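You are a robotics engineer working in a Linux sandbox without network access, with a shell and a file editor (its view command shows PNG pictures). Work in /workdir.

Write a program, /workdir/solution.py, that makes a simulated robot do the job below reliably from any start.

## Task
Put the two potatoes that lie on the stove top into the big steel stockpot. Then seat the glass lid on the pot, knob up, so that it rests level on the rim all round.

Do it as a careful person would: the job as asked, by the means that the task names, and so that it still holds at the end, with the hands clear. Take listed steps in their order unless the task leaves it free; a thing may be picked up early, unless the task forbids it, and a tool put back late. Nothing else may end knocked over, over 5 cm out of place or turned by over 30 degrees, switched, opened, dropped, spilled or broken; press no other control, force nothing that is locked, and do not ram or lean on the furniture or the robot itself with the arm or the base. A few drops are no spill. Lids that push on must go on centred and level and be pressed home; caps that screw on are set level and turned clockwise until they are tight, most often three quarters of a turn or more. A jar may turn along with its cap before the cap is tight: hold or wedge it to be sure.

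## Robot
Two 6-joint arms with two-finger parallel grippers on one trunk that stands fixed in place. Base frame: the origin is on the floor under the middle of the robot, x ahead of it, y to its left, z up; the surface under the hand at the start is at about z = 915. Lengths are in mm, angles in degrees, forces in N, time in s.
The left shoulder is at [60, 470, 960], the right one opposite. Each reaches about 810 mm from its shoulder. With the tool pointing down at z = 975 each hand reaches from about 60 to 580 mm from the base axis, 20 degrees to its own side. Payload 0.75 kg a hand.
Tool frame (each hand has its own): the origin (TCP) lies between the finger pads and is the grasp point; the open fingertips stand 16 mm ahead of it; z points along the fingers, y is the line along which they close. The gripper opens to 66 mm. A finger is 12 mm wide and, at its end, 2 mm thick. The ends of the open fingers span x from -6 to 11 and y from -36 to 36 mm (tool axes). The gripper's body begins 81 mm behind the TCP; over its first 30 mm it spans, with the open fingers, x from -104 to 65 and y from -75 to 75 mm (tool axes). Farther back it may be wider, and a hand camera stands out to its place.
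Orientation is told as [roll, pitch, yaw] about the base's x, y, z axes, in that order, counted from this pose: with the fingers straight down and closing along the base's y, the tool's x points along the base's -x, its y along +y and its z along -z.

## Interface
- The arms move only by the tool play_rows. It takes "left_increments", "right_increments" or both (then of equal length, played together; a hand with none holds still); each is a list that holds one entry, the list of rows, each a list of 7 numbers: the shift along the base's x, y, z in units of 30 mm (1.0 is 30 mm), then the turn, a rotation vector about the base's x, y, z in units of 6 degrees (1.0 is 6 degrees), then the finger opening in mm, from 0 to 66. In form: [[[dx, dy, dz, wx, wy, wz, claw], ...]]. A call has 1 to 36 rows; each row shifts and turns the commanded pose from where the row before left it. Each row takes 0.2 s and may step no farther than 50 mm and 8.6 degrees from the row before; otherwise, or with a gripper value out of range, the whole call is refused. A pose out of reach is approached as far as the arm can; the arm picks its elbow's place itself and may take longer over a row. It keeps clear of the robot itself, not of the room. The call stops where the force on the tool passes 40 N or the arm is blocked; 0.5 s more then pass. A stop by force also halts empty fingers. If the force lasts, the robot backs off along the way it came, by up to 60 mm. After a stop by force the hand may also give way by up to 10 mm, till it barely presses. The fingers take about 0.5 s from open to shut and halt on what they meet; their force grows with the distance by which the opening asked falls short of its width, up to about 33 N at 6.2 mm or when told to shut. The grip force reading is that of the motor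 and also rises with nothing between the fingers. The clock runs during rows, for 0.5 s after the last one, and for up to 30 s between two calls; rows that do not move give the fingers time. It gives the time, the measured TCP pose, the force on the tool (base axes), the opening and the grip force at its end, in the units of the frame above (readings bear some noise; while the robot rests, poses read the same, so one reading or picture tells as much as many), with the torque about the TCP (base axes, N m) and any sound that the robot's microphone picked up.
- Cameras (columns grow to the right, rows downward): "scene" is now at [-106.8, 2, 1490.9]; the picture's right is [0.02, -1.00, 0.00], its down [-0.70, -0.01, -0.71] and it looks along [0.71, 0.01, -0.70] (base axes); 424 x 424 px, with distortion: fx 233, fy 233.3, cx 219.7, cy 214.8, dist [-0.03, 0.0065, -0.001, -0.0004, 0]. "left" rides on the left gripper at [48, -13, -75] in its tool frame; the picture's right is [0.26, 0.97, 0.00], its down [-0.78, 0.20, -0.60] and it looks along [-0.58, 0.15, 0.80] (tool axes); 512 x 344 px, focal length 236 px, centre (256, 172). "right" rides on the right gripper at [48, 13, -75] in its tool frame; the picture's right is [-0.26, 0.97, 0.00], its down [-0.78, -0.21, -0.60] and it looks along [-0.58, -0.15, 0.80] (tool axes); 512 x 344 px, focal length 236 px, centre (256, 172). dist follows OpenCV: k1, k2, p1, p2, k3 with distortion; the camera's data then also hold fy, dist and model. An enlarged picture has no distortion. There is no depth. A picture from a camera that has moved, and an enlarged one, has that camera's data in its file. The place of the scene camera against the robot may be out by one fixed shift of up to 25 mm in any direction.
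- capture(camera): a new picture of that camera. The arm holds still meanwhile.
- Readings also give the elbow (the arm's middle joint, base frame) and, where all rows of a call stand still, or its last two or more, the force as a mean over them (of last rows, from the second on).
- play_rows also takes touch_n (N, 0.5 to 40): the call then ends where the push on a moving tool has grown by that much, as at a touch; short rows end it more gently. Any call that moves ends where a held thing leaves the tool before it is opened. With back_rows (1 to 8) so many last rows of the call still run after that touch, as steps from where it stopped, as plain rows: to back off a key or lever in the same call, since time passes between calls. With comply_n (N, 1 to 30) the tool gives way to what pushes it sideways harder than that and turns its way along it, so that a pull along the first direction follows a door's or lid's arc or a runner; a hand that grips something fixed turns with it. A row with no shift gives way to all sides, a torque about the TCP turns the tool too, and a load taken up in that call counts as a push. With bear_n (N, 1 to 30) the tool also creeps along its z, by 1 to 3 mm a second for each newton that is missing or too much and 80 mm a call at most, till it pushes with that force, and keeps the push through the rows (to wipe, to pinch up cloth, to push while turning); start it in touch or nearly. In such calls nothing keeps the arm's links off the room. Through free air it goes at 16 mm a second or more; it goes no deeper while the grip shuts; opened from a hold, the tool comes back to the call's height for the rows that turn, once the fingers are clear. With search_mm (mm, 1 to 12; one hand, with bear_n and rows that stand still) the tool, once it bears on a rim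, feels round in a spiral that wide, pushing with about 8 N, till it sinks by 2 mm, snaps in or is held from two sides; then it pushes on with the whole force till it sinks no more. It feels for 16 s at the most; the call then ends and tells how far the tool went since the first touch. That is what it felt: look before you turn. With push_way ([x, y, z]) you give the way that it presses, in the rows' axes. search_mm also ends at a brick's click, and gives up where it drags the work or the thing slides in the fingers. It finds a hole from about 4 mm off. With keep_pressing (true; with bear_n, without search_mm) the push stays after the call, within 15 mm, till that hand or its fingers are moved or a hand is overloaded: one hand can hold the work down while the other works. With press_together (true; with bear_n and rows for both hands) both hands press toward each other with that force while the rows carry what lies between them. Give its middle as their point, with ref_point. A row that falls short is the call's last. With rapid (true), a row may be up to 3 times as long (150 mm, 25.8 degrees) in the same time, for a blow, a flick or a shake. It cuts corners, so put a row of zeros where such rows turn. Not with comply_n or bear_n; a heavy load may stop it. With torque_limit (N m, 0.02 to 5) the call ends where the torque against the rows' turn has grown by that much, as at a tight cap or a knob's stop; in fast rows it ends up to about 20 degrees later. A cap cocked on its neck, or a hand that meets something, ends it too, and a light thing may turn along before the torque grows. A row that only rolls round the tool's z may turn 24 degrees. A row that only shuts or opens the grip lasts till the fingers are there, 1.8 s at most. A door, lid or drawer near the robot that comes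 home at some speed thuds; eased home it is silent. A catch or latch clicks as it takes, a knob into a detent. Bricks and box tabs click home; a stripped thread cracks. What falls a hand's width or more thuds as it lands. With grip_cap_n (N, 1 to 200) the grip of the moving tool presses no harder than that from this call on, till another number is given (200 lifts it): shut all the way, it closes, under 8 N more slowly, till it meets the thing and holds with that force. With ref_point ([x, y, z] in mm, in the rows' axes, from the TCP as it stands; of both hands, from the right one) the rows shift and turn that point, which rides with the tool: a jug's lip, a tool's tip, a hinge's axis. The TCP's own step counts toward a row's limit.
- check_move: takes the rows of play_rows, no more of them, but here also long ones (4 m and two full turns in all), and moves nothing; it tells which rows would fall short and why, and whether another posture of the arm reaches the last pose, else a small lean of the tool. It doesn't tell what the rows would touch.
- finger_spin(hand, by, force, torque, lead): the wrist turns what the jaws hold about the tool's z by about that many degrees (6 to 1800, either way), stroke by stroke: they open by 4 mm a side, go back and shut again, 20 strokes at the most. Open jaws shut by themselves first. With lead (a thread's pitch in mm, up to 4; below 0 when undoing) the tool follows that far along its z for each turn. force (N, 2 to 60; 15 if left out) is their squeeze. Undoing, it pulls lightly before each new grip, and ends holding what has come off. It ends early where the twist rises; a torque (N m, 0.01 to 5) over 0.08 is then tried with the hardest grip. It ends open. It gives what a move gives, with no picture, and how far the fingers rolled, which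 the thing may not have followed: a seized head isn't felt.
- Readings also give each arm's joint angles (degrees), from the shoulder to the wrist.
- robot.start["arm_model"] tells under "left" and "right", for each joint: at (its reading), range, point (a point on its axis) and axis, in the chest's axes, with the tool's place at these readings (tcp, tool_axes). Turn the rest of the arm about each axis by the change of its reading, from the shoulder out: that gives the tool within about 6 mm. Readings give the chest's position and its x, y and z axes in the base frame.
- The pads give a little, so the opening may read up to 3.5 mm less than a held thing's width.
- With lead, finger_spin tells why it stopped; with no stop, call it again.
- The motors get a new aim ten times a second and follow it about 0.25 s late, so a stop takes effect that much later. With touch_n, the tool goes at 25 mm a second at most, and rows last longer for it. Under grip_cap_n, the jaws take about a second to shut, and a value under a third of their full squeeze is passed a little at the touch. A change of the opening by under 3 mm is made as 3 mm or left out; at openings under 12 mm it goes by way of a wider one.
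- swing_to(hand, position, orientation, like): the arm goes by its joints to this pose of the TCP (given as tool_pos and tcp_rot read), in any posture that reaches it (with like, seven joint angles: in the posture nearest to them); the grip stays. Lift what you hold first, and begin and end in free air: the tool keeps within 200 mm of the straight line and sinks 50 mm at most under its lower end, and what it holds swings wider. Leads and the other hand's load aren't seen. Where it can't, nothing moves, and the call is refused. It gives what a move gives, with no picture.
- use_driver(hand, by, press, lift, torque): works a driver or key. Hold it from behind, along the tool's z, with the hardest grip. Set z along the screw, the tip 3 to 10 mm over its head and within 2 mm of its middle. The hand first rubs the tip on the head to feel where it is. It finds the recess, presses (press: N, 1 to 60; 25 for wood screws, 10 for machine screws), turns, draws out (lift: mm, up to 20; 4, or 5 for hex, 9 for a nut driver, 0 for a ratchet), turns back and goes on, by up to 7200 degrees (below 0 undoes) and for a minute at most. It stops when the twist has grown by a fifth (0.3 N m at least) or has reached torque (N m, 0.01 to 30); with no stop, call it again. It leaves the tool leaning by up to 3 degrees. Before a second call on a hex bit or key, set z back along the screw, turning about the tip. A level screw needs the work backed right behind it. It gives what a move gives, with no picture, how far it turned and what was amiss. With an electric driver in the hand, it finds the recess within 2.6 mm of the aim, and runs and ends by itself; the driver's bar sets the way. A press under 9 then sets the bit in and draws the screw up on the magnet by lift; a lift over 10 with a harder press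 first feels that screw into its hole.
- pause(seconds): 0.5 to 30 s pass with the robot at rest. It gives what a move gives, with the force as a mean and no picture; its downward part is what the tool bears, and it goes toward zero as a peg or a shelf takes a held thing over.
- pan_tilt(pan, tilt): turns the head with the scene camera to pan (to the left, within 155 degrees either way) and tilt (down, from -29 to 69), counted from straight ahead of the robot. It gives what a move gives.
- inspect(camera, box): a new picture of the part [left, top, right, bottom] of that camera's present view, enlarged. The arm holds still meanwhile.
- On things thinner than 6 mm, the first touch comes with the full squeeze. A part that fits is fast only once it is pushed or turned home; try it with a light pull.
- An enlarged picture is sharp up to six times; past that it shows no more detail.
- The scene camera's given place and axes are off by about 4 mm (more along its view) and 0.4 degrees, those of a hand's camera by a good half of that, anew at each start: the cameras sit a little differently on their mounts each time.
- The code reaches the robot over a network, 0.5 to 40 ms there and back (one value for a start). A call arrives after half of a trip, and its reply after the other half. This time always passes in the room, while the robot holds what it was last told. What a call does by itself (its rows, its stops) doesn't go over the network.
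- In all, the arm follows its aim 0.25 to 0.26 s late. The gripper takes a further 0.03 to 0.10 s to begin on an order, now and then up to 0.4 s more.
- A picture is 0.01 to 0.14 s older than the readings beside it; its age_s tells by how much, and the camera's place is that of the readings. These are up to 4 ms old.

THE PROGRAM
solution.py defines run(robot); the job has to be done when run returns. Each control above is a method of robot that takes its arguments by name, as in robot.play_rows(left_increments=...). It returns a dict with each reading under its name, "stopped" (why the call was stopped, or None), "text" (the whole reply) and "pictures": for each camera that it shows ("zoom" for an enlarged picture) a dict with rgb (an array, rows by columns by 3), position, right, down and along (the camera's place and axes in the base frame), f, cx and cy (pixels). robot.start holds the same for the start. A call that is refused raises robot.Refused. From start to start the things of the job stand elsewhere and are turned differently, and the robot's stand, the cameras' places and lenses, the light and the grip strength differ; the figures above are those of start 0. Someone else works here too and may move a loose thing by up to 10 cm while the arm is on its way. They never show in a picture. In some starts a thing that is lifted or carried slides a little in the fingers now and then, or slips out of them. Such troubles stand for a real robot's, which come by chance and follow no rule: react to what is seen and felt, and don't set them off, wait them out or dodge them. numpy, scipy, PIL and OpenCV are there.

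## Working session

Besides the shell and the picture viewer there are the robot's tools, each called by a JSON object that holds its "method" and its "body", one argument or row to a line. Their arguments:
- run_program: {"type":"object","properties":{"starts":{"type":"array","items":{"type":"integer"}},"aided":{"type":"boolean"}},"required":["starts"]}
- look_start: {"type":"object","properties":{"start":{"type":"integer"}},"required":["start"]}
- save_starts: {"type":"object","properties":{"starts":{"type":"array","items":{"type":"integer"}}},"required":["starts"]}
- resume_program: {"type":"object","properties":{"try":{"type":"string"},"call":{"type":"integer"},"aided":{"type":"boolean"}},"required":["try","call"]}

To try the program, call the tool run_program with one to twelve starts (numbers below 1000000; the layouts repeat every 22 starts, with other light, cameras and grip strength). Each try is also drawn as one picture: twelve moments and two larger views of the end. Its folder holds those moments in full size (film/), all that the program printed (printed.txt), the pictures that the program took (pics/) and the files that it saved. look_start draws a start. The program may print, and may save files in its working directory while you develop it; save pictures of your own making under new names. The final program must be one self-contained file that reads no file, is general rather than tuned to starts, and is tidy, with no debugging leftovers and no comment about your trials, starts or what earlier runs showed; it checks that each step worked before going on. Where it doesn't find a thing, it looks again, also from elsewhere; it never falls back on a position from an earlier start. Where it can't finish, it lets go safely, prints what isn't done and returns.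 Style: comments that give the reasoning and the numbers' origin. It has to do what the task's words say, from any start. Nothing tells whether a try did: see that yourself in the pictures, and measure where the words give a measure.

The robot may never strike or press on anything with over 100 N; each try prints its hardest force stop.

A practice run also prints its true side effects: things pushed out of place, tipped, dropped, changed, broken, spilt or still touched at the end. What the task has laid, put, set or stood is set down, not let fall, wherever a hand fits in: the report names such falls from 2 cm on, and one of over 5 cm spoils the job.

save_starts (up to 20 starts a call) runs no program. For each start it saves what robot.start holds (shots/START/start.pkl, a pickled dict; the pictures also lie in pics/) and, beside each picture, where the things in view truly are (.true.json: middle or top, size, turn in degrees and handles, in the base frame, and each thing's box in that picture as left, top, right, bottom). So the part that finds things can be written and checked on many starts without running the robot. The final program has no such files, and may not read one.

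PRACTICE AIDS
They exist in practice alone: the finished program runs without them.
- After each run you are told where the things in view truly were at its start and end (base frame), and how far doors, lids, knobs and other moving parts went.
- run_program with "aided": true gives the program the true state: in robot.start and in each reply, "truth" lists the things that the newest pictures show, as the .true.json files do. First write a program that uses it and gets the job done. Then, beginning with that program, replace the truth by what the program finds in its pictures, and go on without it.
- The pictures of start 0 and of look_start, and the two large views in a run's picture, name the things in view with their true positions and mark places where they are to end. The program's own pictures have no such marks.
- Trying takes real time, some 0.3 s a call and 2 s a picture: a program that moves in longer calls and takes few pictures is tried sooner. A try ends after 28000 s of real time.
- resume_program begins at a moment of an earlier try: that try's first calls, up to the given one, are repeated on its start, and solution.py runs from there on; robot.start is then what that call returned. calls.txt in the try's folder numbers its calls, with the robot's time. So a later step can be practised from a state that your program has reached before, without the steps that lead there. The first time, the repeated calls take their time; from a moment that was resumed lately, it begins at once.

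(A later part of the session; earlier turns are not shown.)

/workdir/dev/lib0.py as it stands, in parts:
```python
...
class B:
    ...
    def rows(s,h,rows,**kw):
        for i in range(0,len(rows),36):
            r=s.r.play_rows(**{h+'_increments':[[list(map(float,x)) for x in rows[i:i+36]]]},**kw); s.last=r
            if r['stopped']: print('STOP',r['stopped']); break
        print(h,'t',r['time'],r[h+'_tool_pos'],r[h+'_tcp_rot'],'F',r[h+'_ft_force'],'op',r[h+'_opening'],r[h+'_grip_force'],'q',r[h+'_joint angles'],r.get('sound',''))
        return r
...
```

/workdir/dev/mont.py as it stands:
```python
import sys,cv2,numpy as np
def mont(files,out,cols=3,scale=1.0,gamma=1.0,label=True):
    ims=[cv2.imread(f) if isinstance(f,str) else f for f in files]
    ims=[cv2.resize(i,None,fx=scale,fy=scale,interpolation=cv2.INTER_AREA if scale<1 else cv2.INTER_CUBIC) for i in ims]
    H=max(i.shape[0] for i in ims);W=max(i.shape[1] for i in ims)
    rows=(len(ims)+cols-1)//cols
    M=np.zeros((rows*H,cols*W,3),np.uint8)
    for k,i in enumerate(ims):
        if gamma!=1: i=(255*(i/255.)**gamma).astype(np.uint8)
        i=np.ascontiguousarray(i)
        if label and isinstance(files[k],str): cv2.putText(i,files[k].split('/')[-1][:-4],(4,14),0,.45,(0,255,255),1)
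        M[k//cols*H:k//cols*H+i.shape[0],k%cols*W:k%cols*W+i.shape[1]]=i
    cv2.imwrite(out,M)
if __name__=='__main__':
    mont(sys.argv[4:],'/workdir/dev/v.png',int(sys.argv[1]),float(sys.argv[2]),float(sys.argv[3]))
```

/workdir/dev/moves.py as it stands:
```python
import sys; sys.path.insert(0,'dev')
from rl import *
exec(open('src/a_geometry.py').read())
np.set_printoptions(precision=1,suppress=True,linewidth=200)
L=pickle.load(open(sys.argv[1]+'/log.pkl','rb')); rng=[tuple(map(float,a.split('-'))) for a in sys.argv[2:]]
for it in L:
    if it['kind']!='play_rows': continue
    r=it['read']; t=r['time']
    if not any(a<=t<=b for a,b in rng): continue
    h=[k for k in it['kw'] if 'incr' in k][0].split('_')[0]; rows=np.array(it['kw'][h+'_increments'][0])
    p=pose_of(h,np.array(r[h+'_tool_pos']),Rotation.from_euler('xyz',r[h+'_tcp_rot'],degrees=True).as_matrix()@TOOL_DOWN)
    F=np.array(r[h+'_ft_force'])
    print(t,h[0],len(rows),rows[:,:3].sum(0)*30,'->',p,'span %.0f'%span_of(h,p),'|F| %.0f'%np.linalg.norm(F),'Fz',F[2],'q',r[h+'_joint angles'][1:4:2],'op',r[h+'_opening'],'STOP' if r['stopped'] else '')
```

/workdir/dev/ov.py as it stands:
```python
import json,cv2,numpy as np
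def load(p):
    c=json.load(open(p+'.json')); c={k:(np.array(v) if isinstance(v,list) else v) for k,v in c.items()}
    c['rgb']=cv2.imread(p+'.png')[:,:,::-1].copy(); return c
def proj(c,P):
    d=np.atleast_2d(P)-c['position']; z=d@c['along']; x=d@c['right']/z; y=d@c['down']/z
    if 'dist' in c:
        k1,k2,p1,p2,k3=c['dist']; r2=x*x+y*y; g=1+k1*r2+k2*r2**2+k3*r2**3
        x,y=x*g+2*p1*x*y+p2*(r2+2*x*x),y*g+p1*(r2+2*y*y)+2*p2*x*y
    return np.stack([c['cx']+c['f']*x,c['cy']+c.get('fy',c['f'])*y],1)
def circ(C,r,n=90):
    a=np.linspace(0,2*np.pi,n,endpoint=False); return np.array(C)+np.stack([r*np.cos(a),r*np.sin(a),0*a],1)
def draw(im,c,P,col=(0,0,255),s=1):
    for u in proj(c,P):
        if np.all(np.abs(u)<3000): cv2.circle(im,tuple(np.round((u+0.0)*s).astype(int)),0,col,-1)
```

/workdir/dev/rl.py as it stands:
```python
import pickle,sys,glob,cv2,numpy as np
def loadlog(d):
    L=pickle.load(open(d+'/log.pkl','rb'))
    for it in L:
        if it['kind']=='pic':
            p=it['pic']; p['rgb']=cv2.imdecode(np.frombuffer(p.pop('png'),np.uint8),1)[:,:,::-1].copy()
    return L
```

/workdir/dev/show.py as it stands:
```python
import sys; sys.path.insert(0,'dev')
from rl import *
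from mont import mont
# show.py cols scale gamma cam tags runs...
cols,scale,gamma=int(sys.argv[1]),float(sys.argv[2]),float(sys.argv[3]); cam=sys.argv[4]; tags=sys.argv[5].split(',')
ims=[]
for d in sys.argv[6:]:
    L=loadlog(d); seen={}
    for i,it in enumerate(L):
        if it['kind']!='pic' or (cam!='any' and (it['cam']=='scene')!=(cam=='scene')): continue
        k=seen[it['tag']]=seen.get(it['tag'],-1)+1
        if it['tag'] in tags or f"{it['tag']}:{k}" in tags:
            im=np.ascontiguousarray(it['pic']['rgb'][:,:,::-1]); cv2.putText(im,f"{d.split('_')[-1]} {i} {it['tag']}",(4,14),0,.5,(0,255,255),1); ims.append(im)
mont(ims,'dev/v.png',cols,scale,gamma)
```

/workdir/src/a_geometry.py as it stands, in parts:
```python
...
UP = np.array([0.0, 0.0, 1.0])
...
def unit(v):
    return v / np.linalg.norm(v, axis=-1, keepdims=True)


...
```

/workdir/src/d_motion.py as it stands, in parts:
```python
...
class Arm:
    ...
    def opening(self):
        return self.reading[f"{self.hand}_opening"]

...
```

View /workdir/dev/v.png

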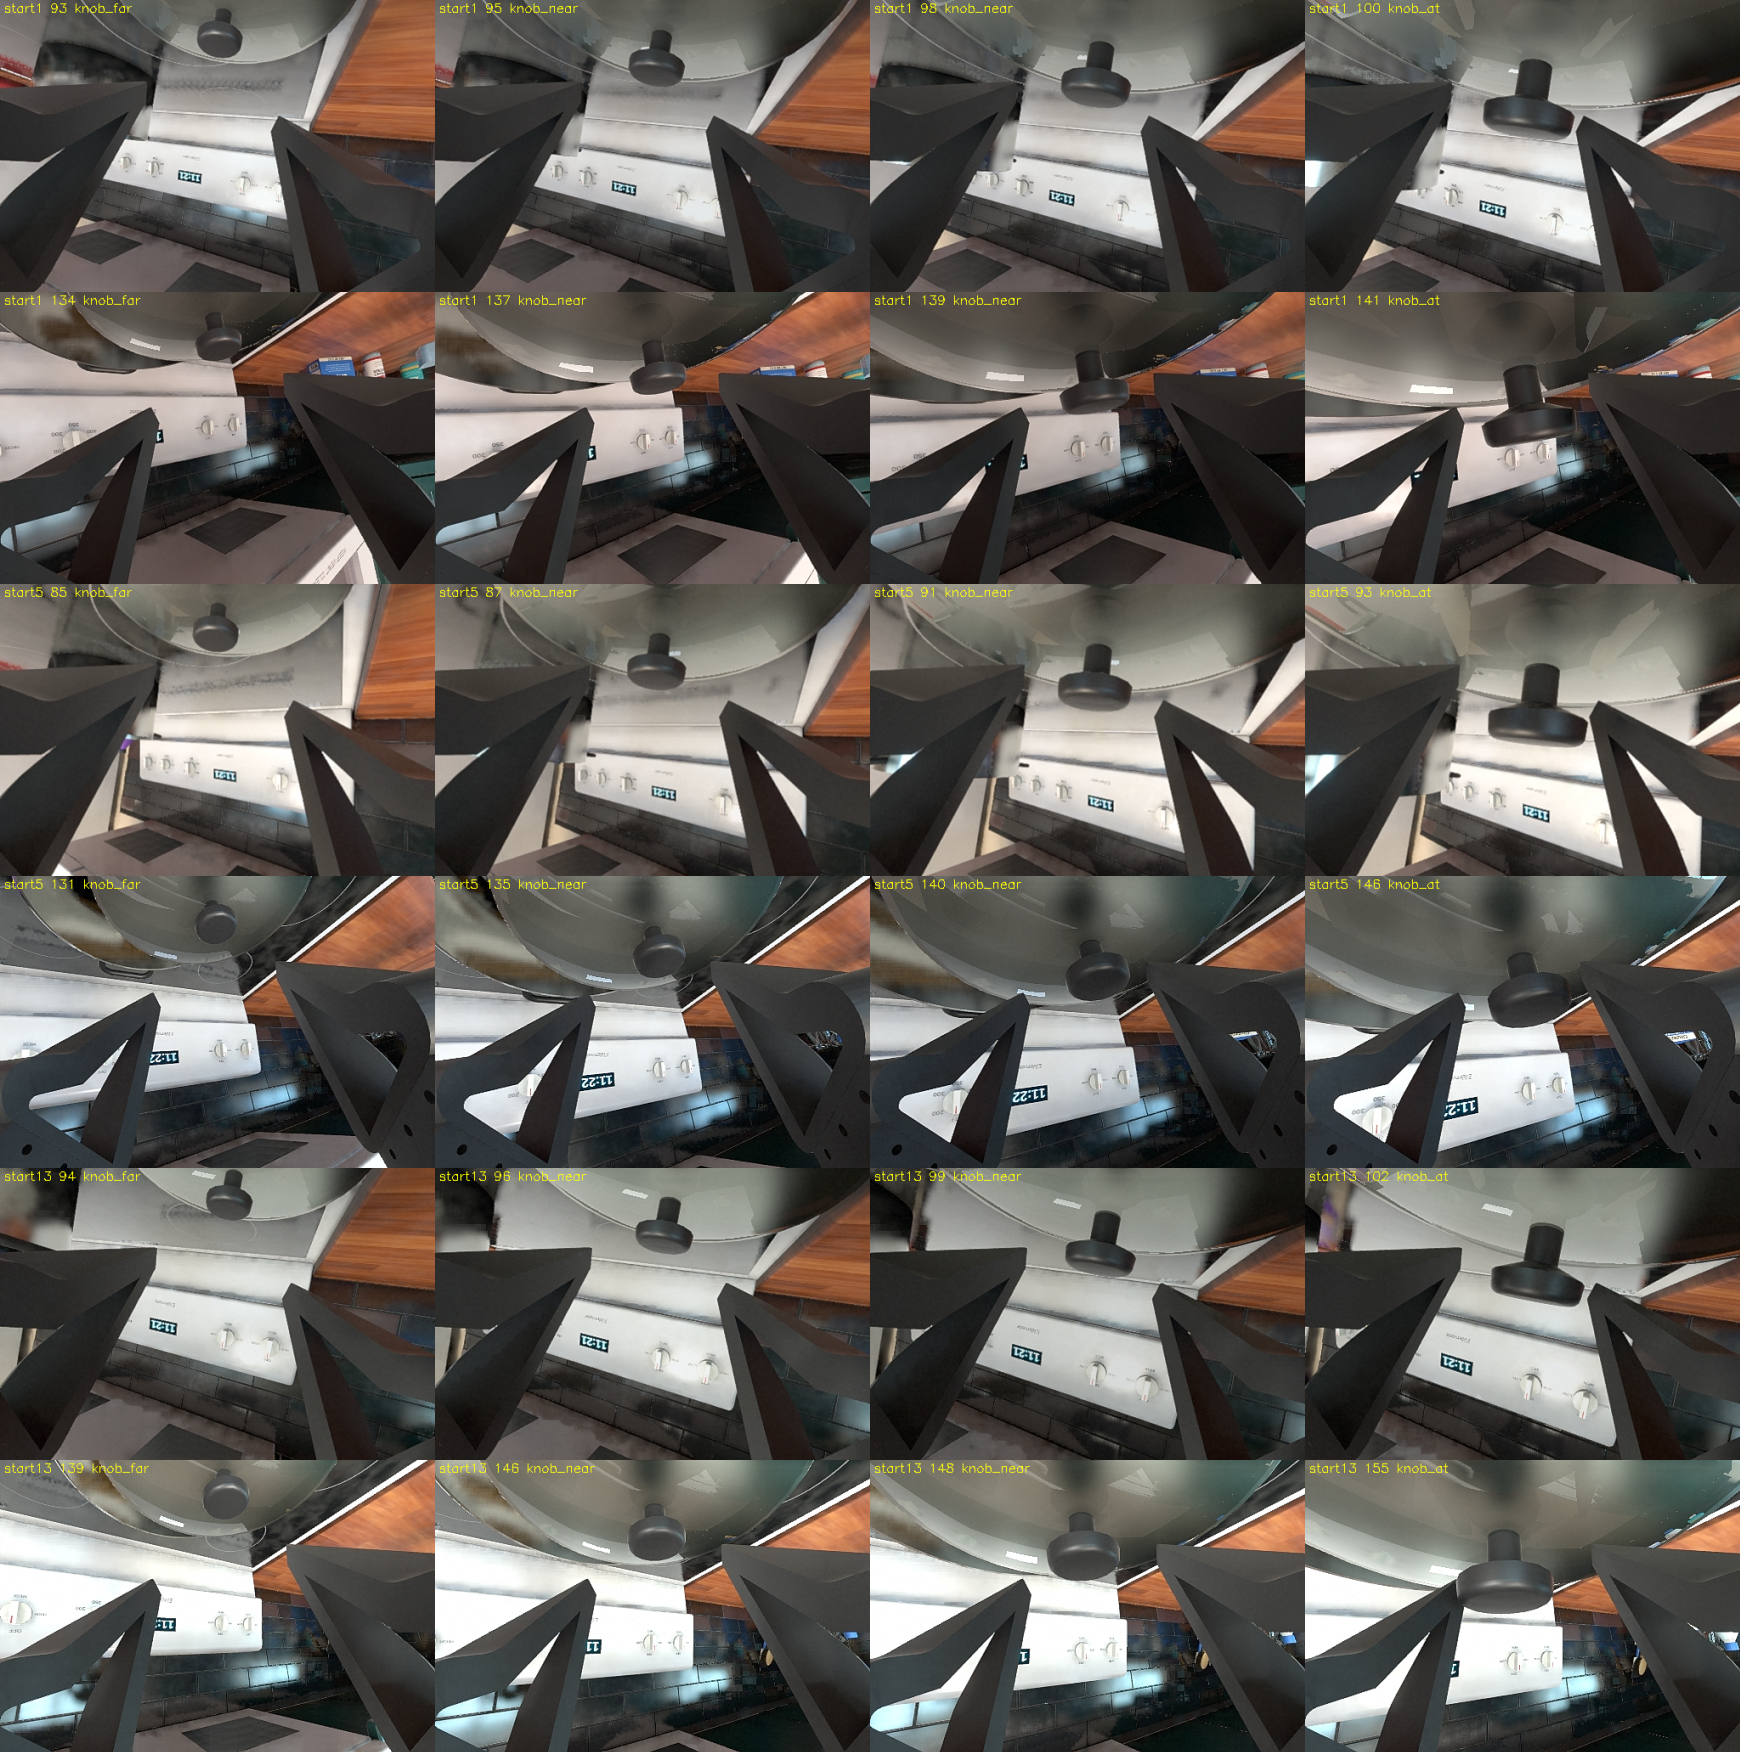

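```bash
cd /workdir && cat > dev/t.py <<'E'
import sys; sys.path.insert(0,'dev')
from rl import *
np.set_printoptions(precision=1,suppress=True,linewidth=200)
for d in sys.argv[1:]:
    L=pickle.load(open(d+'/log.pkl','rb')); print(d)
    for i,it in enumerate(L):
        if it['kind']=='pic' and it['tag'] in('knob_at','knob_shut','lid_hover','lid_down','lid_on'):
            t=[t for t in it['truth'] if t['name']=='stockpot lid']
            if t: t=t[0]; r=it['read']; print(i,it['tag'],it['cam'],r['time'],t['centre'],t['handles'],t['tilt'],t['yaw'],'L',r['left_tool_pos'],'R',r['right_tool_pos'])
E
python dev/t.py runs/010_start5 runs/010_start13 | cut -c1-200; python dev/moves.py runs/010_start13 160-180; python dev/moves.py runs/010_start5 155-180
```

```text
runs/010_start5
93 knob_at left 96.5 [400.0, 210.0, 940.0] [[400.0, 210.0, 958.0]] 0 76.0 L [396.8, 211.2, 960.1] R [247.5, -429.4, 1161.7]
95 knob_shut left 98.2 [397.0, 206.0, 940.0] [[397.0, 206.0, 958.0]] 0 75.0 L [396.9, 209.7, 960.2] R [247.4, -429.5, 1161.7]
102 lid_hover scene 108.8 [456.0, -65.0, 1096.0] [[456.0, -65.0, 1114.0]] 1 62.0 L [451.6, -66.6, 1115.3] R [247.1, -429.8, 1161.9]
103 lid_hover left 108.8 [456.0, -65.0, 1096.0] [[456.0, -65.0, 1114.0]] 1 62.0 L [451.6, -66.6, 1115.3] R [247.1, -429.8, 1161.9]
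110 lid_hover scene 115.1 [450.0, -67.0, 1078.0] [[449.0, -67.0, 1096.0]] 0 61.0 L [445.5, -68.5, 1097.3] R [247.1, -429.7, 1161.9]
116 lid_hover scene 119.4 [450.0, -66.0, 1071.0] [[450.0, -66.0, 1089.0]] 1 61.0 L [446.0, -67.5, 1089.8] R [247.1, -429.6, 1161.9]
123 lid_down scene 123.7 [449.0, -68.0, 1065.0] [[449.0, -68.0, 1083.0]] 0 61.0 L [446.8, -68.3, 1083.0] R [247.2, -429.6, 1161.8]
128 lid_on scene 133.3 [449.0, -68.0, 1065.0] [[449.0, -68.0, 1083.0]] 0 61.0 L [257.5, 448.0, 1171.8] R [247.2, -429.5, 1161.8]
146 knob_at right 149.1 [449.0, -68.0, 1065.0] [[449.0, -68.0, 1083.0]] 0 61.0 L [257.1, 448.7, 1175.7] R [447.3, -68.7, 1086.4]
148 knob_shut right 150.2 [452.0, -71.0, 1065.0] [[452.0, -71.0, 1083.0]] 0 60.0 L [257.0, 448.7, 1175.8] R [447.0, -68.9, 1085.6]
153 lid_hover scene 154.0 [495.0, -126.0, 1091.0] [[495.0, -126.0, 1109.0]] 0 53.0 L [256.9, 448.9, 1176.1] R [489.5, -123.0, 1112.5]
154 lid_hover right 154.0 [495.0, -126.0, 1091.0] [[495.0, -126.0, 1109.0]] 0 53.0 L [256.9, 448.9, 1176.1] R [489.5, -123.0, 1112.5]
159 lid_hover scene 157.2 [490.0, -123.0, 1076.0] [[490.0, -123.0, 1094.0]] 1 54.0 L [256.8, 448.9, 1176.3] R [484.7, -120.0, 1097.4]
161 lid_hover scene 158.2 [491.0, -123.0, 1068.0] [[490.0, -123.0, 1086.0]] 1 53.0 L [256.8, 449.0, 1176.4] R [484.8, -120.1, 1089.4]
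168 lid_down scene 163.0 [491.0, -121.0, 1065.0] [[491.0, -121.0, 1083.0]] 0 54.0 L [256.6, 449.0, 1176.6] R [486.0, -118.9, 1078.7]
173 lid_on scene 171.4 [494.0, -130.0, 1065.0] [[494.0, -130.0, 1083.0]] 0 53.0 L [256.2, 449.0, 1176.9] R [250.2, -427.9, 1154.6]
runs/010_start13
102 knob_at left 100.8 [591.0, 220.0, 940.0] [[591.0, 220.0, 958.0]] 0 -162.0 L [588.4, 221.8, 960.5] R [248.4, -430.1, 1160.0]
104 knob_shut left 101.9 [590.0, 218.0, 940.0] [[590.0, 218.0, 958.0]] 0 -162.0 L [588.1, 222.6, 959.2] R [248.3, -430.2, 1160.0]
113 lid_hover scene 113.9 [513.0, -51.0, 1097.0] [[513.0, -50.0, 1115.0]] 1 175.0 L [512.5, -44.4, 1115.9] R [247.5, -430.2, 1160.1]
114 lid_hover left 113.9 [513.0, -51.0, 1097.0] [[513.0, -50.0, 1115.0]] 1 175.0 L [512.5, -44.4, 1115.9] R [247.5, -430.2, 1160.1]
121 lid_hover scene 119.9 [513.0, -51.0, 1089.0] [[513.0, -51.0, 1107.0]] 4 175.0 L [512.8, -44.4, 1107.1] R [247.5, -430.2, 1160.1]
126 lid_hover scene 123.2 [513.0, -45.0, 1071.0] [[513.0, -45.0, 1089.0]] 1 175.0 L [512.6, -38.5, 1089.9] R [247.5, -430.2, 1160.0]
133 lid_down scene 127.5 [512.0, -45.0, 1065.0] [[512.0, -45.0, 1083.0]] 0 175.0 L [512.4, -38.9, 1083.6] R [247.5, -430.2, 1160.0]
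137 lid_on scene 136.3 [512.0, -46.0, 1065.0] [[512.0, -46.0, 1083.0]] 0 175.0 L [245.8, 451.9, 1168.0] R [247.6, -430.2, 1160.0]
155 knob_at right 152.1 [512.0, -46.0, 1065.0] [[512.0, -46.0, 1083.0]] 0 175.0 L [244.1, 452.3, 1168.0] R [510.4, -45.9, 1087.0]
157 knob_shut right 153.7 [508.0, -42.0, 1065.0] [[508.0, -42.0, 1083.0]] 0 175.0 L [243.9, 452.5, 1168.0] R [512.0, -47.2, 1087.0]
162 lid_hover scene 157.6 [539.0, -76.0, 1091.0] [[539.0, -76.0, 1109.0]] 1 170.0 L [243.7, 452.5, 1168.1] R [542.5, -80.9, 1113.1]
163 lid_hover right 157.6 [539.0, -76.0, 1091.0] [[539.0, -76.0, 1109.0]] 1 170.0 L [243.7, 452.5, 1168.1] R [542.5, -80.9, 1113.1]
168 lid_hover scene 161.1 [543.0, -80.0, 1075.0] [[543.0, -80.0, 1093.0]] 1 170.0 L [243.7, 452.5, 1168.2] R [546.6, -85.8, 1096.7]
175 lid_hover scene 165.8 [542.0, -81.0, 1072.0] [[542.0, -81.0, 1090.0]] 1 170.0 L [243.8, 452.5, 1168.2] R [545.3, -86.8, 1093.5]
182 lid_down scene 170.1 [542.0, -81.0, 1065.0] [[542.0, -81.0, 1083.0]] 0 170.0 L [243.8, 452.5, 1168.2] R [547.0, -86.8, 1085.8]
186 lid_on scene 177.8 [534.0, -77.0, 1065.0] [[534.0, -77.0, 1083.0]] 0 170.0 L [243.9, 452.5, 1168.2] R [251.8, -431.4, 1167.0]
160.3 r 1 [-3.3  0.4  0. ] -> [ 547.1  -86.2 1097.5   37.     0.1    0.1] span 581 |F| 39 Fz 9.3 q [32.0, 43.7] op 39.7 
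161.1 r 1 [-1.3  1.3  0.2] -> [ 546.6  -85.8 1096.7   37.     0.1    0. ] span 581 |F| 35 Fz 7.7 q [31.9, 44.1] op 39.7 
162.0 r 2 [-1.2  0.7 -5.5] -> [ 543.8  -83.5 1093.3   37.5   -0.1   -0.1] span 577 |F| 37 Fz 8.8 q [30.8, 46.8] op 39.7 
162.8 r 1 [  6.7  -0.2 -40.8] -> [ 544.2  -85.6 1086.6   36.8   -0.2    0.5] span 575 |F| 18 Fz 11.4 q [30.8, 47.8] op 39.7 
163.5 r 1 [ 3.9  1.8 12.9] -> [ 548.   -86.4 1088.1   36.7    0.1   -0.2] span 578 |F| 35 Fz -17.6 q [31.7, 45.9] op 39.7 
164.2 r 1 [-8.1 -4.4 24.1] -> [ 547.3  -86.  1087.2   37.    -0.3   -0. ] span 577 |F| 38 Fz 7.2 q [31.2, 47.1] op 39.7 
165.1 r 1 [-0.4 -0.1 11. ] -> [ 545.2  -85.5 1092.5   37.4    0.2   -0.3] span 577 |F| 13 Fz -8.8 q [30.8, 46.9] op 39.7 
165.8 r 1 [  6.9   4.5 -33.9] -> [ 545.3  -86.8 1093.5   37.4    0.1   -0.3] span 577 |F| 20 Fz -9.8 q [30.7, 46.9] op 39.7 
166.5 r 1 [  0.3  -0.2 -16.7] -> [ 548.3  -85.3 1086.7   37.6   -0.1    0.7] span 575 |F| 25 Fz 16.3 q [31.0, 47.8] op 39.8 
167.2 r 1 [-7.5 -5.8 31.9] -> [ 545.4  -87.6 1086.8   37.2    0.     0.7] span 573 |F| 33 Fz 9.2 q [30.3, 48.7] op 39.7 
167.9 r 1 [  5.2   5.  -37.5] -> [ 545.4  -87.9 1086.4   37.6   -0.2    0.5] span 572 |F| 28 Fz 17.9 q [29.8, 49.8] op 39.7 
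168.6 r 1 [ 1.   1.2 -9.2] -> [ 546.1  -87.7 1086.4   37.9   -0.4    0.1] span 571 |F| 25 Fz 20.7 q [29.7, 50.2] op 39.7 
169.3 r 1 [ -0.2   1.8 -12.5] -> [ 546.5  -87.3 1086.2   38.5   -0.4   -0.1] span 570 |F| 30 Fz 25.9 q [29.4, 50.9] op 39.8 
170.1 r 1 [ -1.7   1.  -14.8] -> [ 547.   -86.8 1085.8   38.8    0.5   -0.2] span 569 |F| 37 Fz 32.9 q [29.3, 51.3] op 39.4 
171.2 r 2 [0. 0. 0.] -> [ 548.5  -88.3 1079.9   38.2    0.6   -1.4] span 568 |F| 19 Fz 18.6 q [29.6, 51.6] op 65.3 
173.5 r 9 [-37.8 -37.8 112.2] -> [ 512.4 -116.4 1135.5   37.2    0.2   -0.3] span 564 |F| 28 Fz 10.3 q [21.1, 54.1] op 66.0 
177.8 r 19 [-258.3 -310.6    9.5] -> [ 251.8 -431.4 1167.    -0.3   -0.2    0.8] span 452 |F| 13 Fz 8.7 q [-26.7, 94.7] op 66.0 
155.1 r 3 [ -3.8   7.8 -16.1] -> [ 483.5 -119.  1095.3   34.8    0.1   -0.2] span 529 |F| 27 Fz 4.3 q [15.4, 69.7] op 41.1 
155.8 r 1 [  5.3   3.6 -26.5] -> [ 484.  -119.6 1093.5   34.7    0.1    0.3] span 528 |F| 1 Fz 0.9 q [15.5, 69.8] op 41.1 
156.6 r 1 [1.  0.  4.9] -> [ 483.4 -120.1 1092.3   34.3    0.1    0.3] span 528 |F| 23 Fz -12.3 q [15.6, 69.8] op 41.1 
157.2 r 1 [1.7 0.6 5.6] -> [ 484.7 -120.  1097.4   34.5   -0.2   -0.1] span 531 |F| 25 Fz -14.0 q [15.7, 68.7] op 41.1 
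158.2 r 2 [-4.2 -6.   9.7] -> [ 484.8 -120.1 1089.4   34.7   -0.3   -0.3] span 526 |F| 27 Fz 4.3 q [15.5, 70.5] op 41.1 
159.0 r 1 [ 1.1 -0.  -3.5] -> [ 486.1 -120.5 1087.5   35.1    0.2    0.2] span 524 |F| 27 Fz 4.7 q [15.3, 71.4] op 41.1 
159.7 r 1 [-1.3  2.  -3.6] -> [ 485.  -121.  1086.8   35.7    0.2   -0.2] span 521 |F| 25 Fz 4.9 q [14.7, 72.6] op 41.1 
160.4 r 1 [  4.4   5.9 -27. ] -> [ 484.8 -120.2 1086.3   35.7   -0.2   -0.9] span 521 |F| 7 Fz 2.7 q [14.8, 72.6] op 41.1 
161.1 r 1 [ 2.8 -1.4 -9.7] -> [ 486.7 -118.6 1086.    36.4    0.3   -0.2] span 520 |F| 12 Fz 11.2 q [14.9, 72.7] op 41.1 
161.8 r 1 [ -3.3   1.3 -13.5] -> [ 487.2 -118.2 1085.6   36.7    0.2   -0. ] span 520 |F| 28 Fz 25.9 q [14.8, 73.1] op 41.1 
163.0 r 1 [ -2.9  -0.6 -15.2] -> [ 486.  -118.9 1078.7   36.4   -0.3    0.5] span 516 |F| 33 Fz 29.9 q [14.7, 74.5] op 38.5 
164.1 r 2 [0. 0. 0.] -> [ 480.9 -112.8 1078.9   36.4    0.     1.5] span 516 |F| 26 Fz 25.3 q [14.6, 74.5] op 64.8 
166.4 r 9 [-37.9 -31.9 118.6] -> [ 449.2 -143.5 1145.    36.1   -0.3    0.3] span 522 |F| 8 Fz -7.9 q [6.9, 72.3] op 65.5 
167.5 r 3 [  4.   11.  -61.1] -> [ 449.9 -140.  1108.3   30.8   -0.3    0.2] span 519 |F| 9 Fz 8.5 q [10.0, 73.4] op 65.5 
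171.4 r 17 [-202.4 -291.    49.9] -> [ 250.2 -427.9 1154.6   -0.6    0.3   -0.3] span 441 |F| 11 Fz 6.0 q [-27.4, 97.8] op 65.5 
```

```bash
cd /workdir && python - <<'E'
import json,glob
for k in('left','right','scene'):
    J=[json.load(open(f'shots/{i}/pics/000_{k}.json')) for i in range(40)]
    print(k,sum('dist' in j for j in J),[round(j['f']) for j in J][:22])
print(J[0])
import pickle
s=pickle.load(open('shots/3/start.pkl','rb')); print(s.keys()); print({k:v for k,v in s['pictures']['left'].items() if k!='rgb'})
E
python dev/show.py 2 2 0.7 scene pot:0,lid_on:1,lid_down:1,lid_down:0 runs/010_start13
```

```text
left 0 [236, 236, 236, 236, 236, 236, 236, 236, 236, 236, 236, 236, 236, 236, 236, 236, 236, 236, 236, 236, 236, 236]
right 0 [236, 236, 236, 236, 236, 236, 236, 236, 236, 236, 236, 236, 236, 236, 236, 236, 236, 236, 236, 236, 236, 236]
scene 40 [233, 225, 212, 236, 208, 194, 222, 190, 179, 220, 203, 212, 219, 200, 178, 184, 171, 218, 199, 185, 226, 232]
{'position': [-106.8, 2.0, 1490.9], 'right': [0.0203, -0.9998, 0.0], 'down': [-0.704, -0.0143, -0.7101], 'along': [0.7099, 0.0144, -0.7041], 'f': 233.0, 'cx': 219.7, 'cy': 214.8, 'fy': 233.3, 'dist': [-0.03, 0.0065, -0.001, -0.0004, 0], 'model': 'radial', 'age_s': 0.087}
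dict_keys(['stopped', 'text', 'time', 'left_tool_pos', 'left_tcp_rot', 'left_ft_force', 'left_ft_torque', 'left_opening', 'left_grip_force', 'left_joint angles', 'left_elbow', 'right_tool_pos', 'right_tcp_rot', 'right_ft_force', 'right_ft_torque', 'right_opening', 'right_grip_force', 'right_joint angles', 'right_elbow', 'chest position', 'chest axes', 'head pan, tilt', 'pictures', 'arm_model'])
{'position': array([ 253.2,  456.4, 1232.6]), 'right': array([-0.257 ,  0.9664,  0.0022]), 'down': array([0.7788, 0.2058, 0.5926]), 'along': array([ 0.5723,  0.1541, -0.8055]), 'f': 235.8, 'cx': 256.0, 'cy': 172.0, 'age_s': 0.078}
```

View /workdir/dev/v.png

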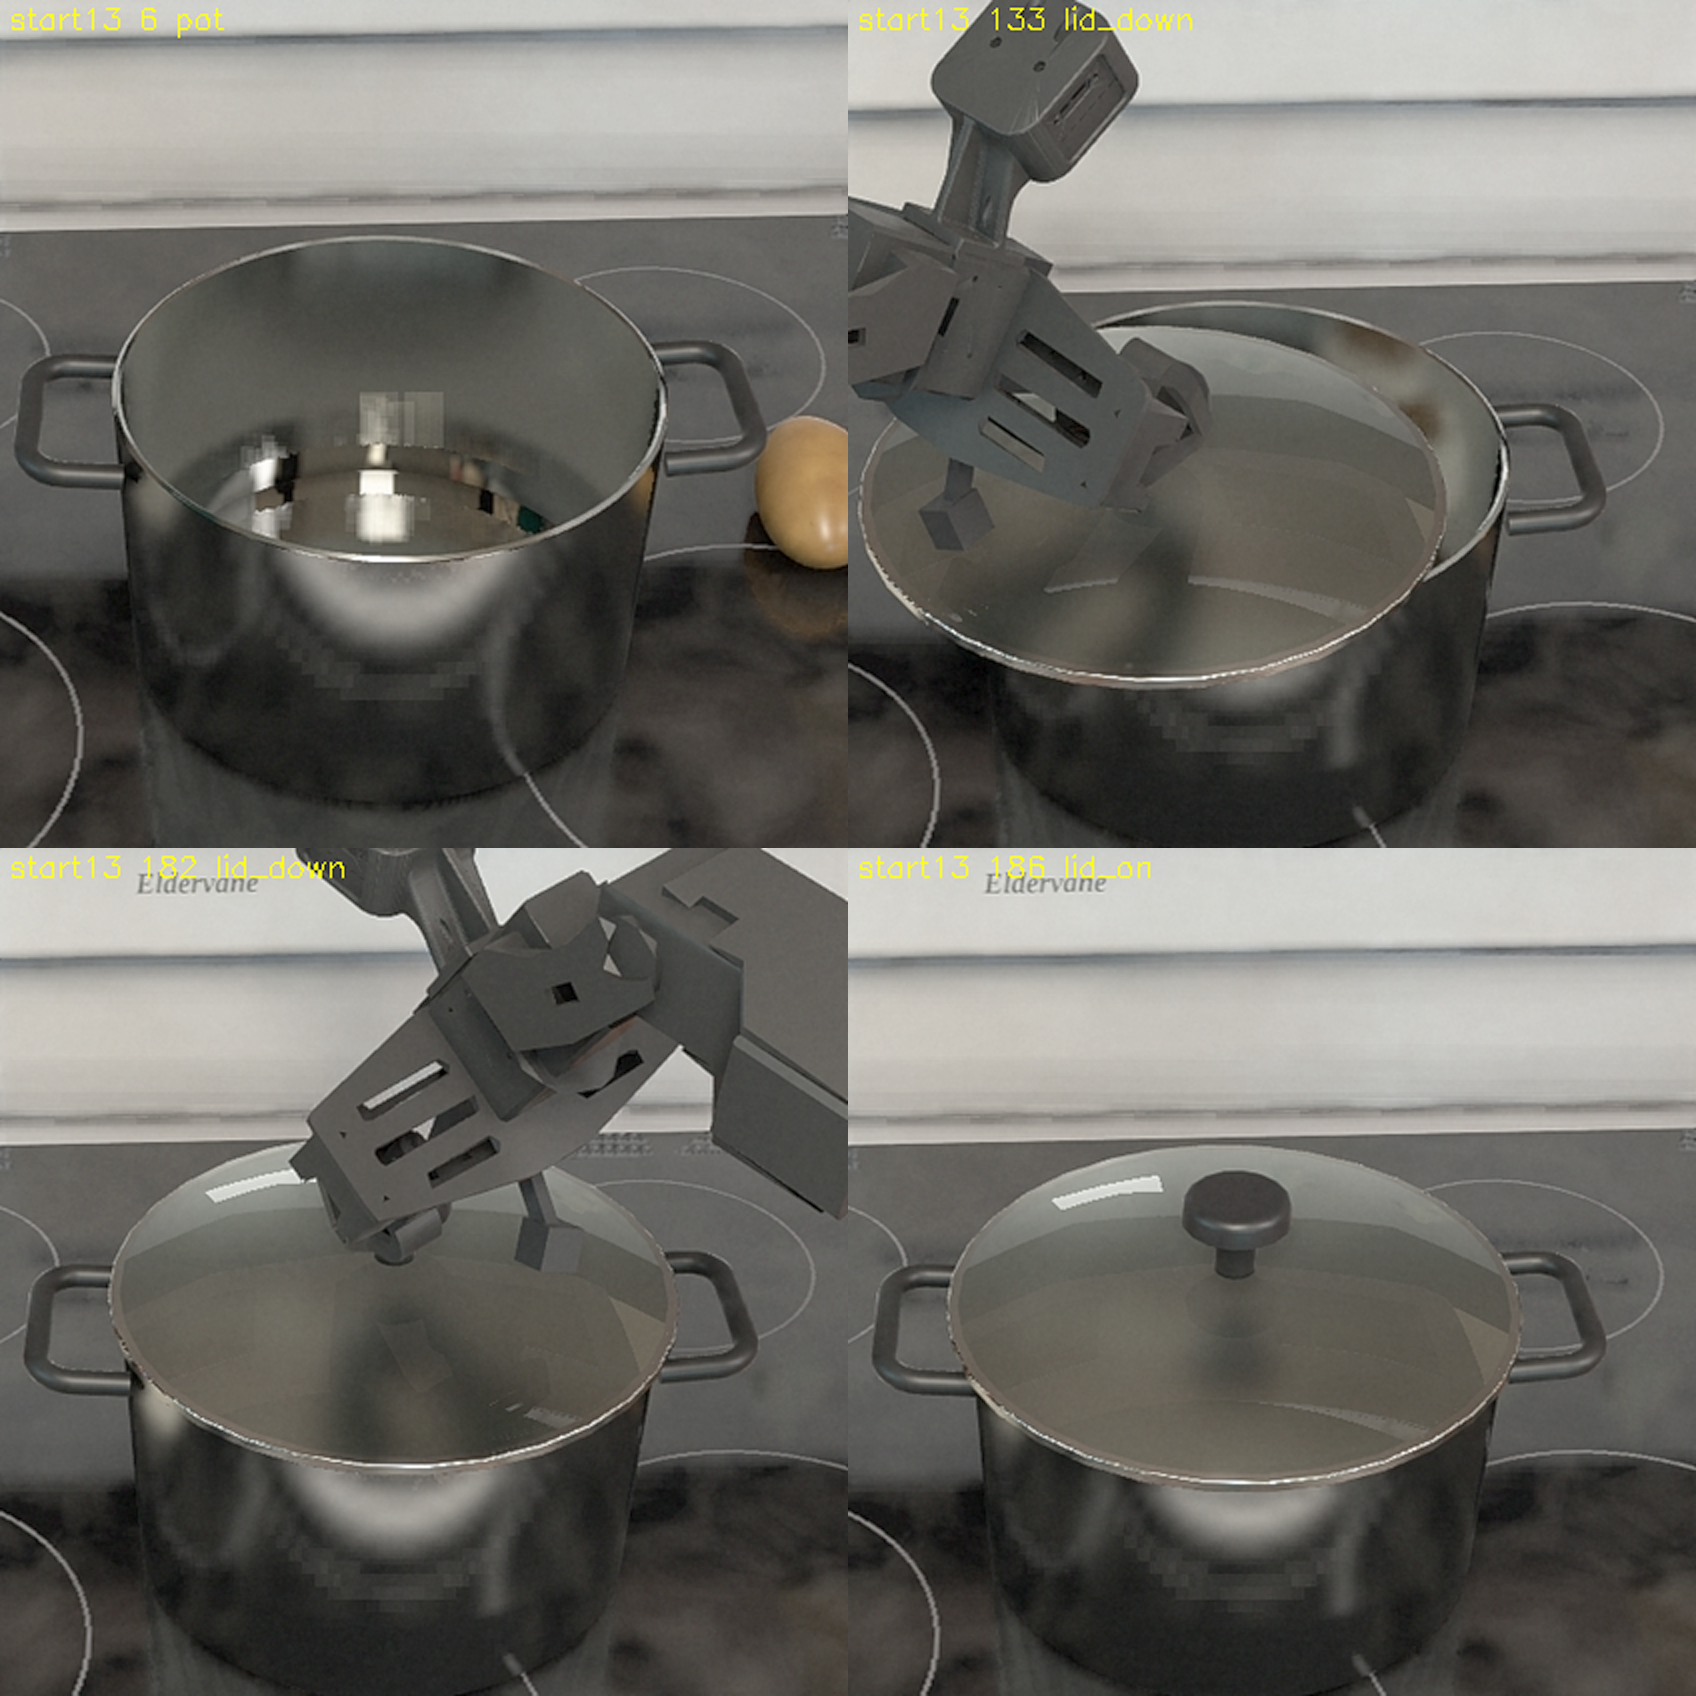

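```bash
cd /workdir
cat > dev/v0.py <<'E'
exec(open('/workdir/src/a_geometry.py').read())
class View:
    def __init__(self, picture, shift=0.0):
        self.rgb = picture["rgb"].astype(np.float32)
        self.eye = np.array(picture["position"]) + shift
        self.axes = np.column_stack([picture[name] for name in ("right", "down", "along")])
        self.f = picture["f"]
        self.middle = np.array([picture["cx"], picture["cy"]]) - 0.5
    def project(self, points):
        d = (points - self.eye) @ self.axes
        return self.middle + self.f * d[..., :2] / np.maximum(d[..., 2:], 1)
E
cat > dev/t.py <<'E'
import sys; sys.path.insert(0,'dev')
from rl import *
from mont import mont
exec(open('dev/v0.py').read())
L=loadlog('runs/010_start13'); L1=loadlog('runs/010_start5')
ims=[]
for it in (L[102],L1[93]):
    v=View(it['pic']); t=[t for t in it['truth'] if t['name']=='stockpot lid'][0]; print(t)
    K=np.array(t['handles'][0]); print('eye-K',v.eye-K, (K-v.eye)@v.axes)
    # rectify on the upright plane through the knob facing the camera
    d=unit((K-v.eye)*[1,1,0]); r=np.cross(d,UP)
    a,b=np.meshgrid(np.arange(-40,40,.1),np.arange(20,-40,-.1))
    u=v.project(K+a[...,None]*r+b[...,None]*UP).astype(np.float32)
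    im=cv2.remap(it['pic']['rgb'][:,:,::-1].copy(),u[...,0],u[...,1],cv2.INTER_CUBIC)
    im=(255*(im/255.)**.6).astype(np.uint8)
    for k in range(0,800,50): im[:,k]=(im[:,k]*.7+np.array([0,70,0])).astype(np.uint8)
    for k in range(0,600,50): im[k]=(im[k]*.7+np.array([0,70,0])).astype(np.uint8)
    ims.append(im)
mont(ims,'dev/v.png',2,1)
print([t for t in L[6]['truth'] if t['name'] in('stockpot','potato')])
E
python dev/t.py
```

```text
{'name': 'stockpot lid', 'centre': [591.0, 220.0, 940.0], 'size': [218.0, 218.0, 50.0], 'yaw': -162.0, 'tilt': 0, 'foot_top_z': [915.0, 965.0], 'handles': [[591.0, 220.0, 958.0]]}
eye-K [-88.6  28.3   6.8] [-0.89926 -7.36578 92.96793]
{'name': 'stockpot lid', 'centre': [400.0, 210.0, 940.0], 'size': [218.0, 218.0, 50.0], 'yaw': 76.0, 'tilt': 0, 'foot_top_z': [915.0, 965.0], 'handles': [[400.0, 210.0, 958.0]]}
eye-K [-80.9  44.1  15.8] [ 0.9082  -6.04318 93.2858 ]
[{'name': 'potato', 'centre': [600.0, -278.0, 936.0], 'size': [87.0, 56.0, 49.0], 'yaw': -2.0, 'tilt': 17, 'foot_top_z': [900.0, 971.0]}, {'name': 'stockpot', 'centre': [543.0, -80.0, 978.0], 'size': [290.0, 210.0, 125.0], 'yaw': 90.0, 'tilt': 0, 'foot_top_z': [915.0, 1040.0], 'handles': [[543.0, 57.0, 1028.0], [543.0, -217.0, 1028.0]]}, {'name': 'potato', 'centre': [544.0, -363.0, 939.0], 'size': [81.0, 57.0, 53.0], 'yaw': -3.0, 'tilt': 15, 'foot_top_z': [903.0, 975.0]}]
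```

View /workdir/dev/v.png

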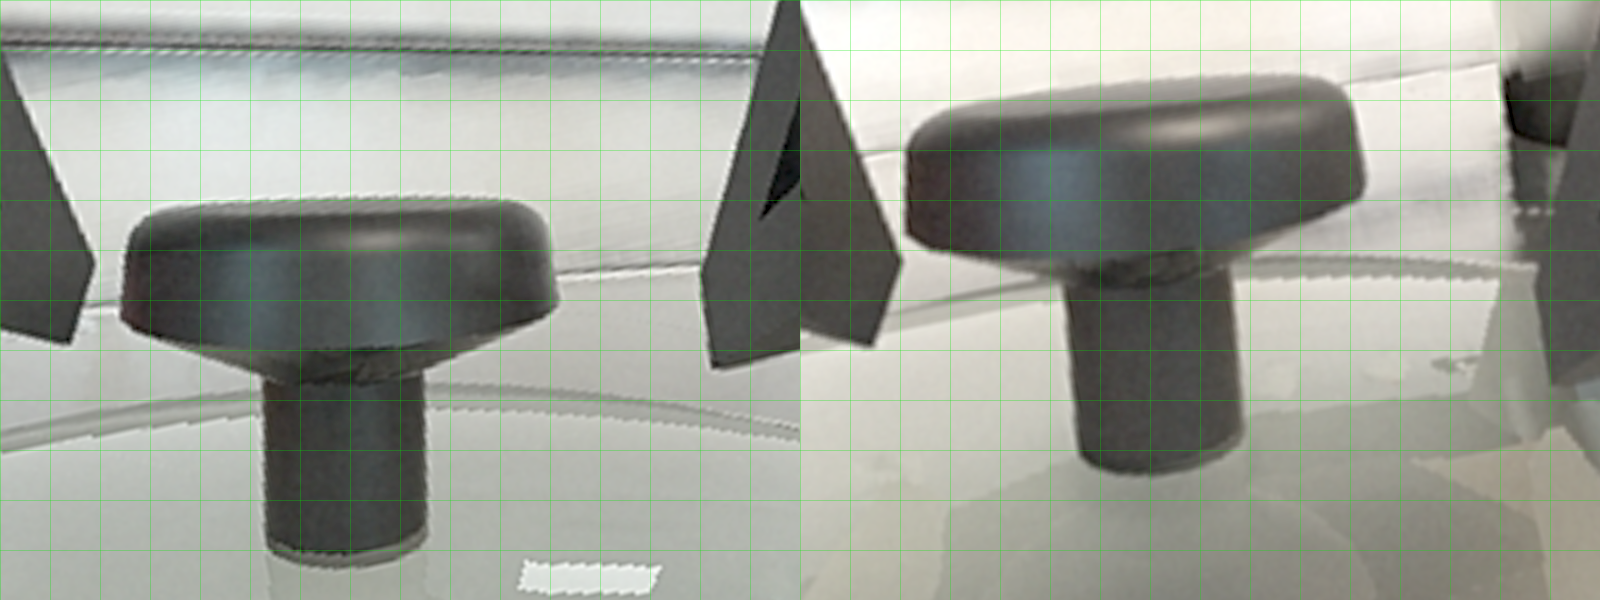

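```bash
cd /workdir && cat > dev/t.py <<'E'
import sys; sys.path.insert(0,'dev')
from ov import *
from mont import mont
np.set_printoptions(precision=2,suppress=True,linewidth=200)
ims=[]; rows=[]
for i in range(40):
    c=load(f'shots/{i}/pics/000_scene'); T=json.load(open(f'shots/{i}/pics/000_scene.true.json'))['things']
    rgb=c['rgb'].astype(float)
    lum=rgb.min(2); sel=(lum>np.percentile(lum,94))&(rgb.max(2)<254); w=np.median(rgb[sel],0)
    bal=rgb/w*w.mean()
    hsv=cv2.cvtColor((bal/255).astype(np.float32),cv2.COLOR_RGB2HSV)
    P=[]
    for t in T:
        if t['name']=='potato':
            u=proj(c,t['centre'])[0].astype(int); sub=hsv[u[1]-9:u[1]+10,u[0]-9:u[0]+10].reshape(-1,3); sub=sub[(sub[:,1]>.3)&(sub[:,0]>22)&(sub[:,0]<60)]
            sub=sub[sub[:,2]>=np.median(sub[:,2])] if len(sub) else sub
            if len(sub): P.append(np.median(sub,0))
    wood=hsv[(hsv[...,1]>.55)&(hsv[...,0]>8)&(hsv[...,0]<45)&(hsv[...,2]>.25)]
    rows.append((np.array(P),np.percentile(wood[:,0],[5,50,90]),np.percentile(wood[:,1],[10,50]),w))
    if i%3==0: print(i,w,np.array(P).ravel(),'wood hue',rows[-1][1],'sat',rows[-1][2])
A=np.vstack([r[0] for r in rows]); print(A.min(0),A.max(0)); print(np.max([r[1] for r in rows],0))
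E
python dev/t.py
```

```text
0 [193. 200. 204.] [31.69  0.53  0.55 31.28  0.57  0.57] wood hue [14.12 17.61 20.07] sat [0.61 0.68]
3 [243. 234. 218.] [32.9   0.54  0.69 32.65  0.59  0.69] wood hue [15.39 18.14 20.4 ] sat [0.61 0.7 ]
6 [240. 241. 238.] [31.75  0.55  0.6  32.02  0.54  0.7 ] wood hue [13.72 17.19 19.66] sat [0.6  0.68]
9 [205. 197. 193.] [32.63  0.56  0.58 32.68  0.53  0.63] wood hue [13.89 17.44 20.04] sat [0.61 0.69]
12 [250. 241. 226.] [32.04  0.52  0.66 32.04  0.56  0.7 ] wood hue [14.39 17.59 19.8 ] sat [0.62 0.69]
15 [227. 226. 214.] [31.33  0.55  0.53 31.66  0.56  0.55] wood hue [15.45 18.27 20.3 ] sat [0.63 0.7 ]
18 [231. 241. 248.] [29.65  0.54  0.54 31.38  0.53  0.7 ] wood hue [14.   17.09 19.34] sat [0.6  0.67]
21 [241. 229. 223.] [31.67  0.58  0.68] wood hue [14.18 17.11 19.41] sat [0.61 0.68]
numpy/_core/fromnumeric.py:3860: RuntimeWarning: Mean of empty slice.
  return _methods._mean(a, axis=axis, dtype=dtype,
numpy/_core/_methods.py:136: RuntimeWarning: invalid value encountered in divide
  ret = um.true_divide(
Traceback (most recent call last):
  File "/workdir/dev/t.py", line 19, in <module>
    rows.append((np.array(P),np.percentile(wood[:,0],[5,50,90]),np.percentile(wood[:,1],[10,50]),w))
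                             ~~~~~~~~~~~~~^^^^^^^^^^^^^^^^^^^^^
IndexError: index -1 is out of bounds for axis 0 with size 0
```

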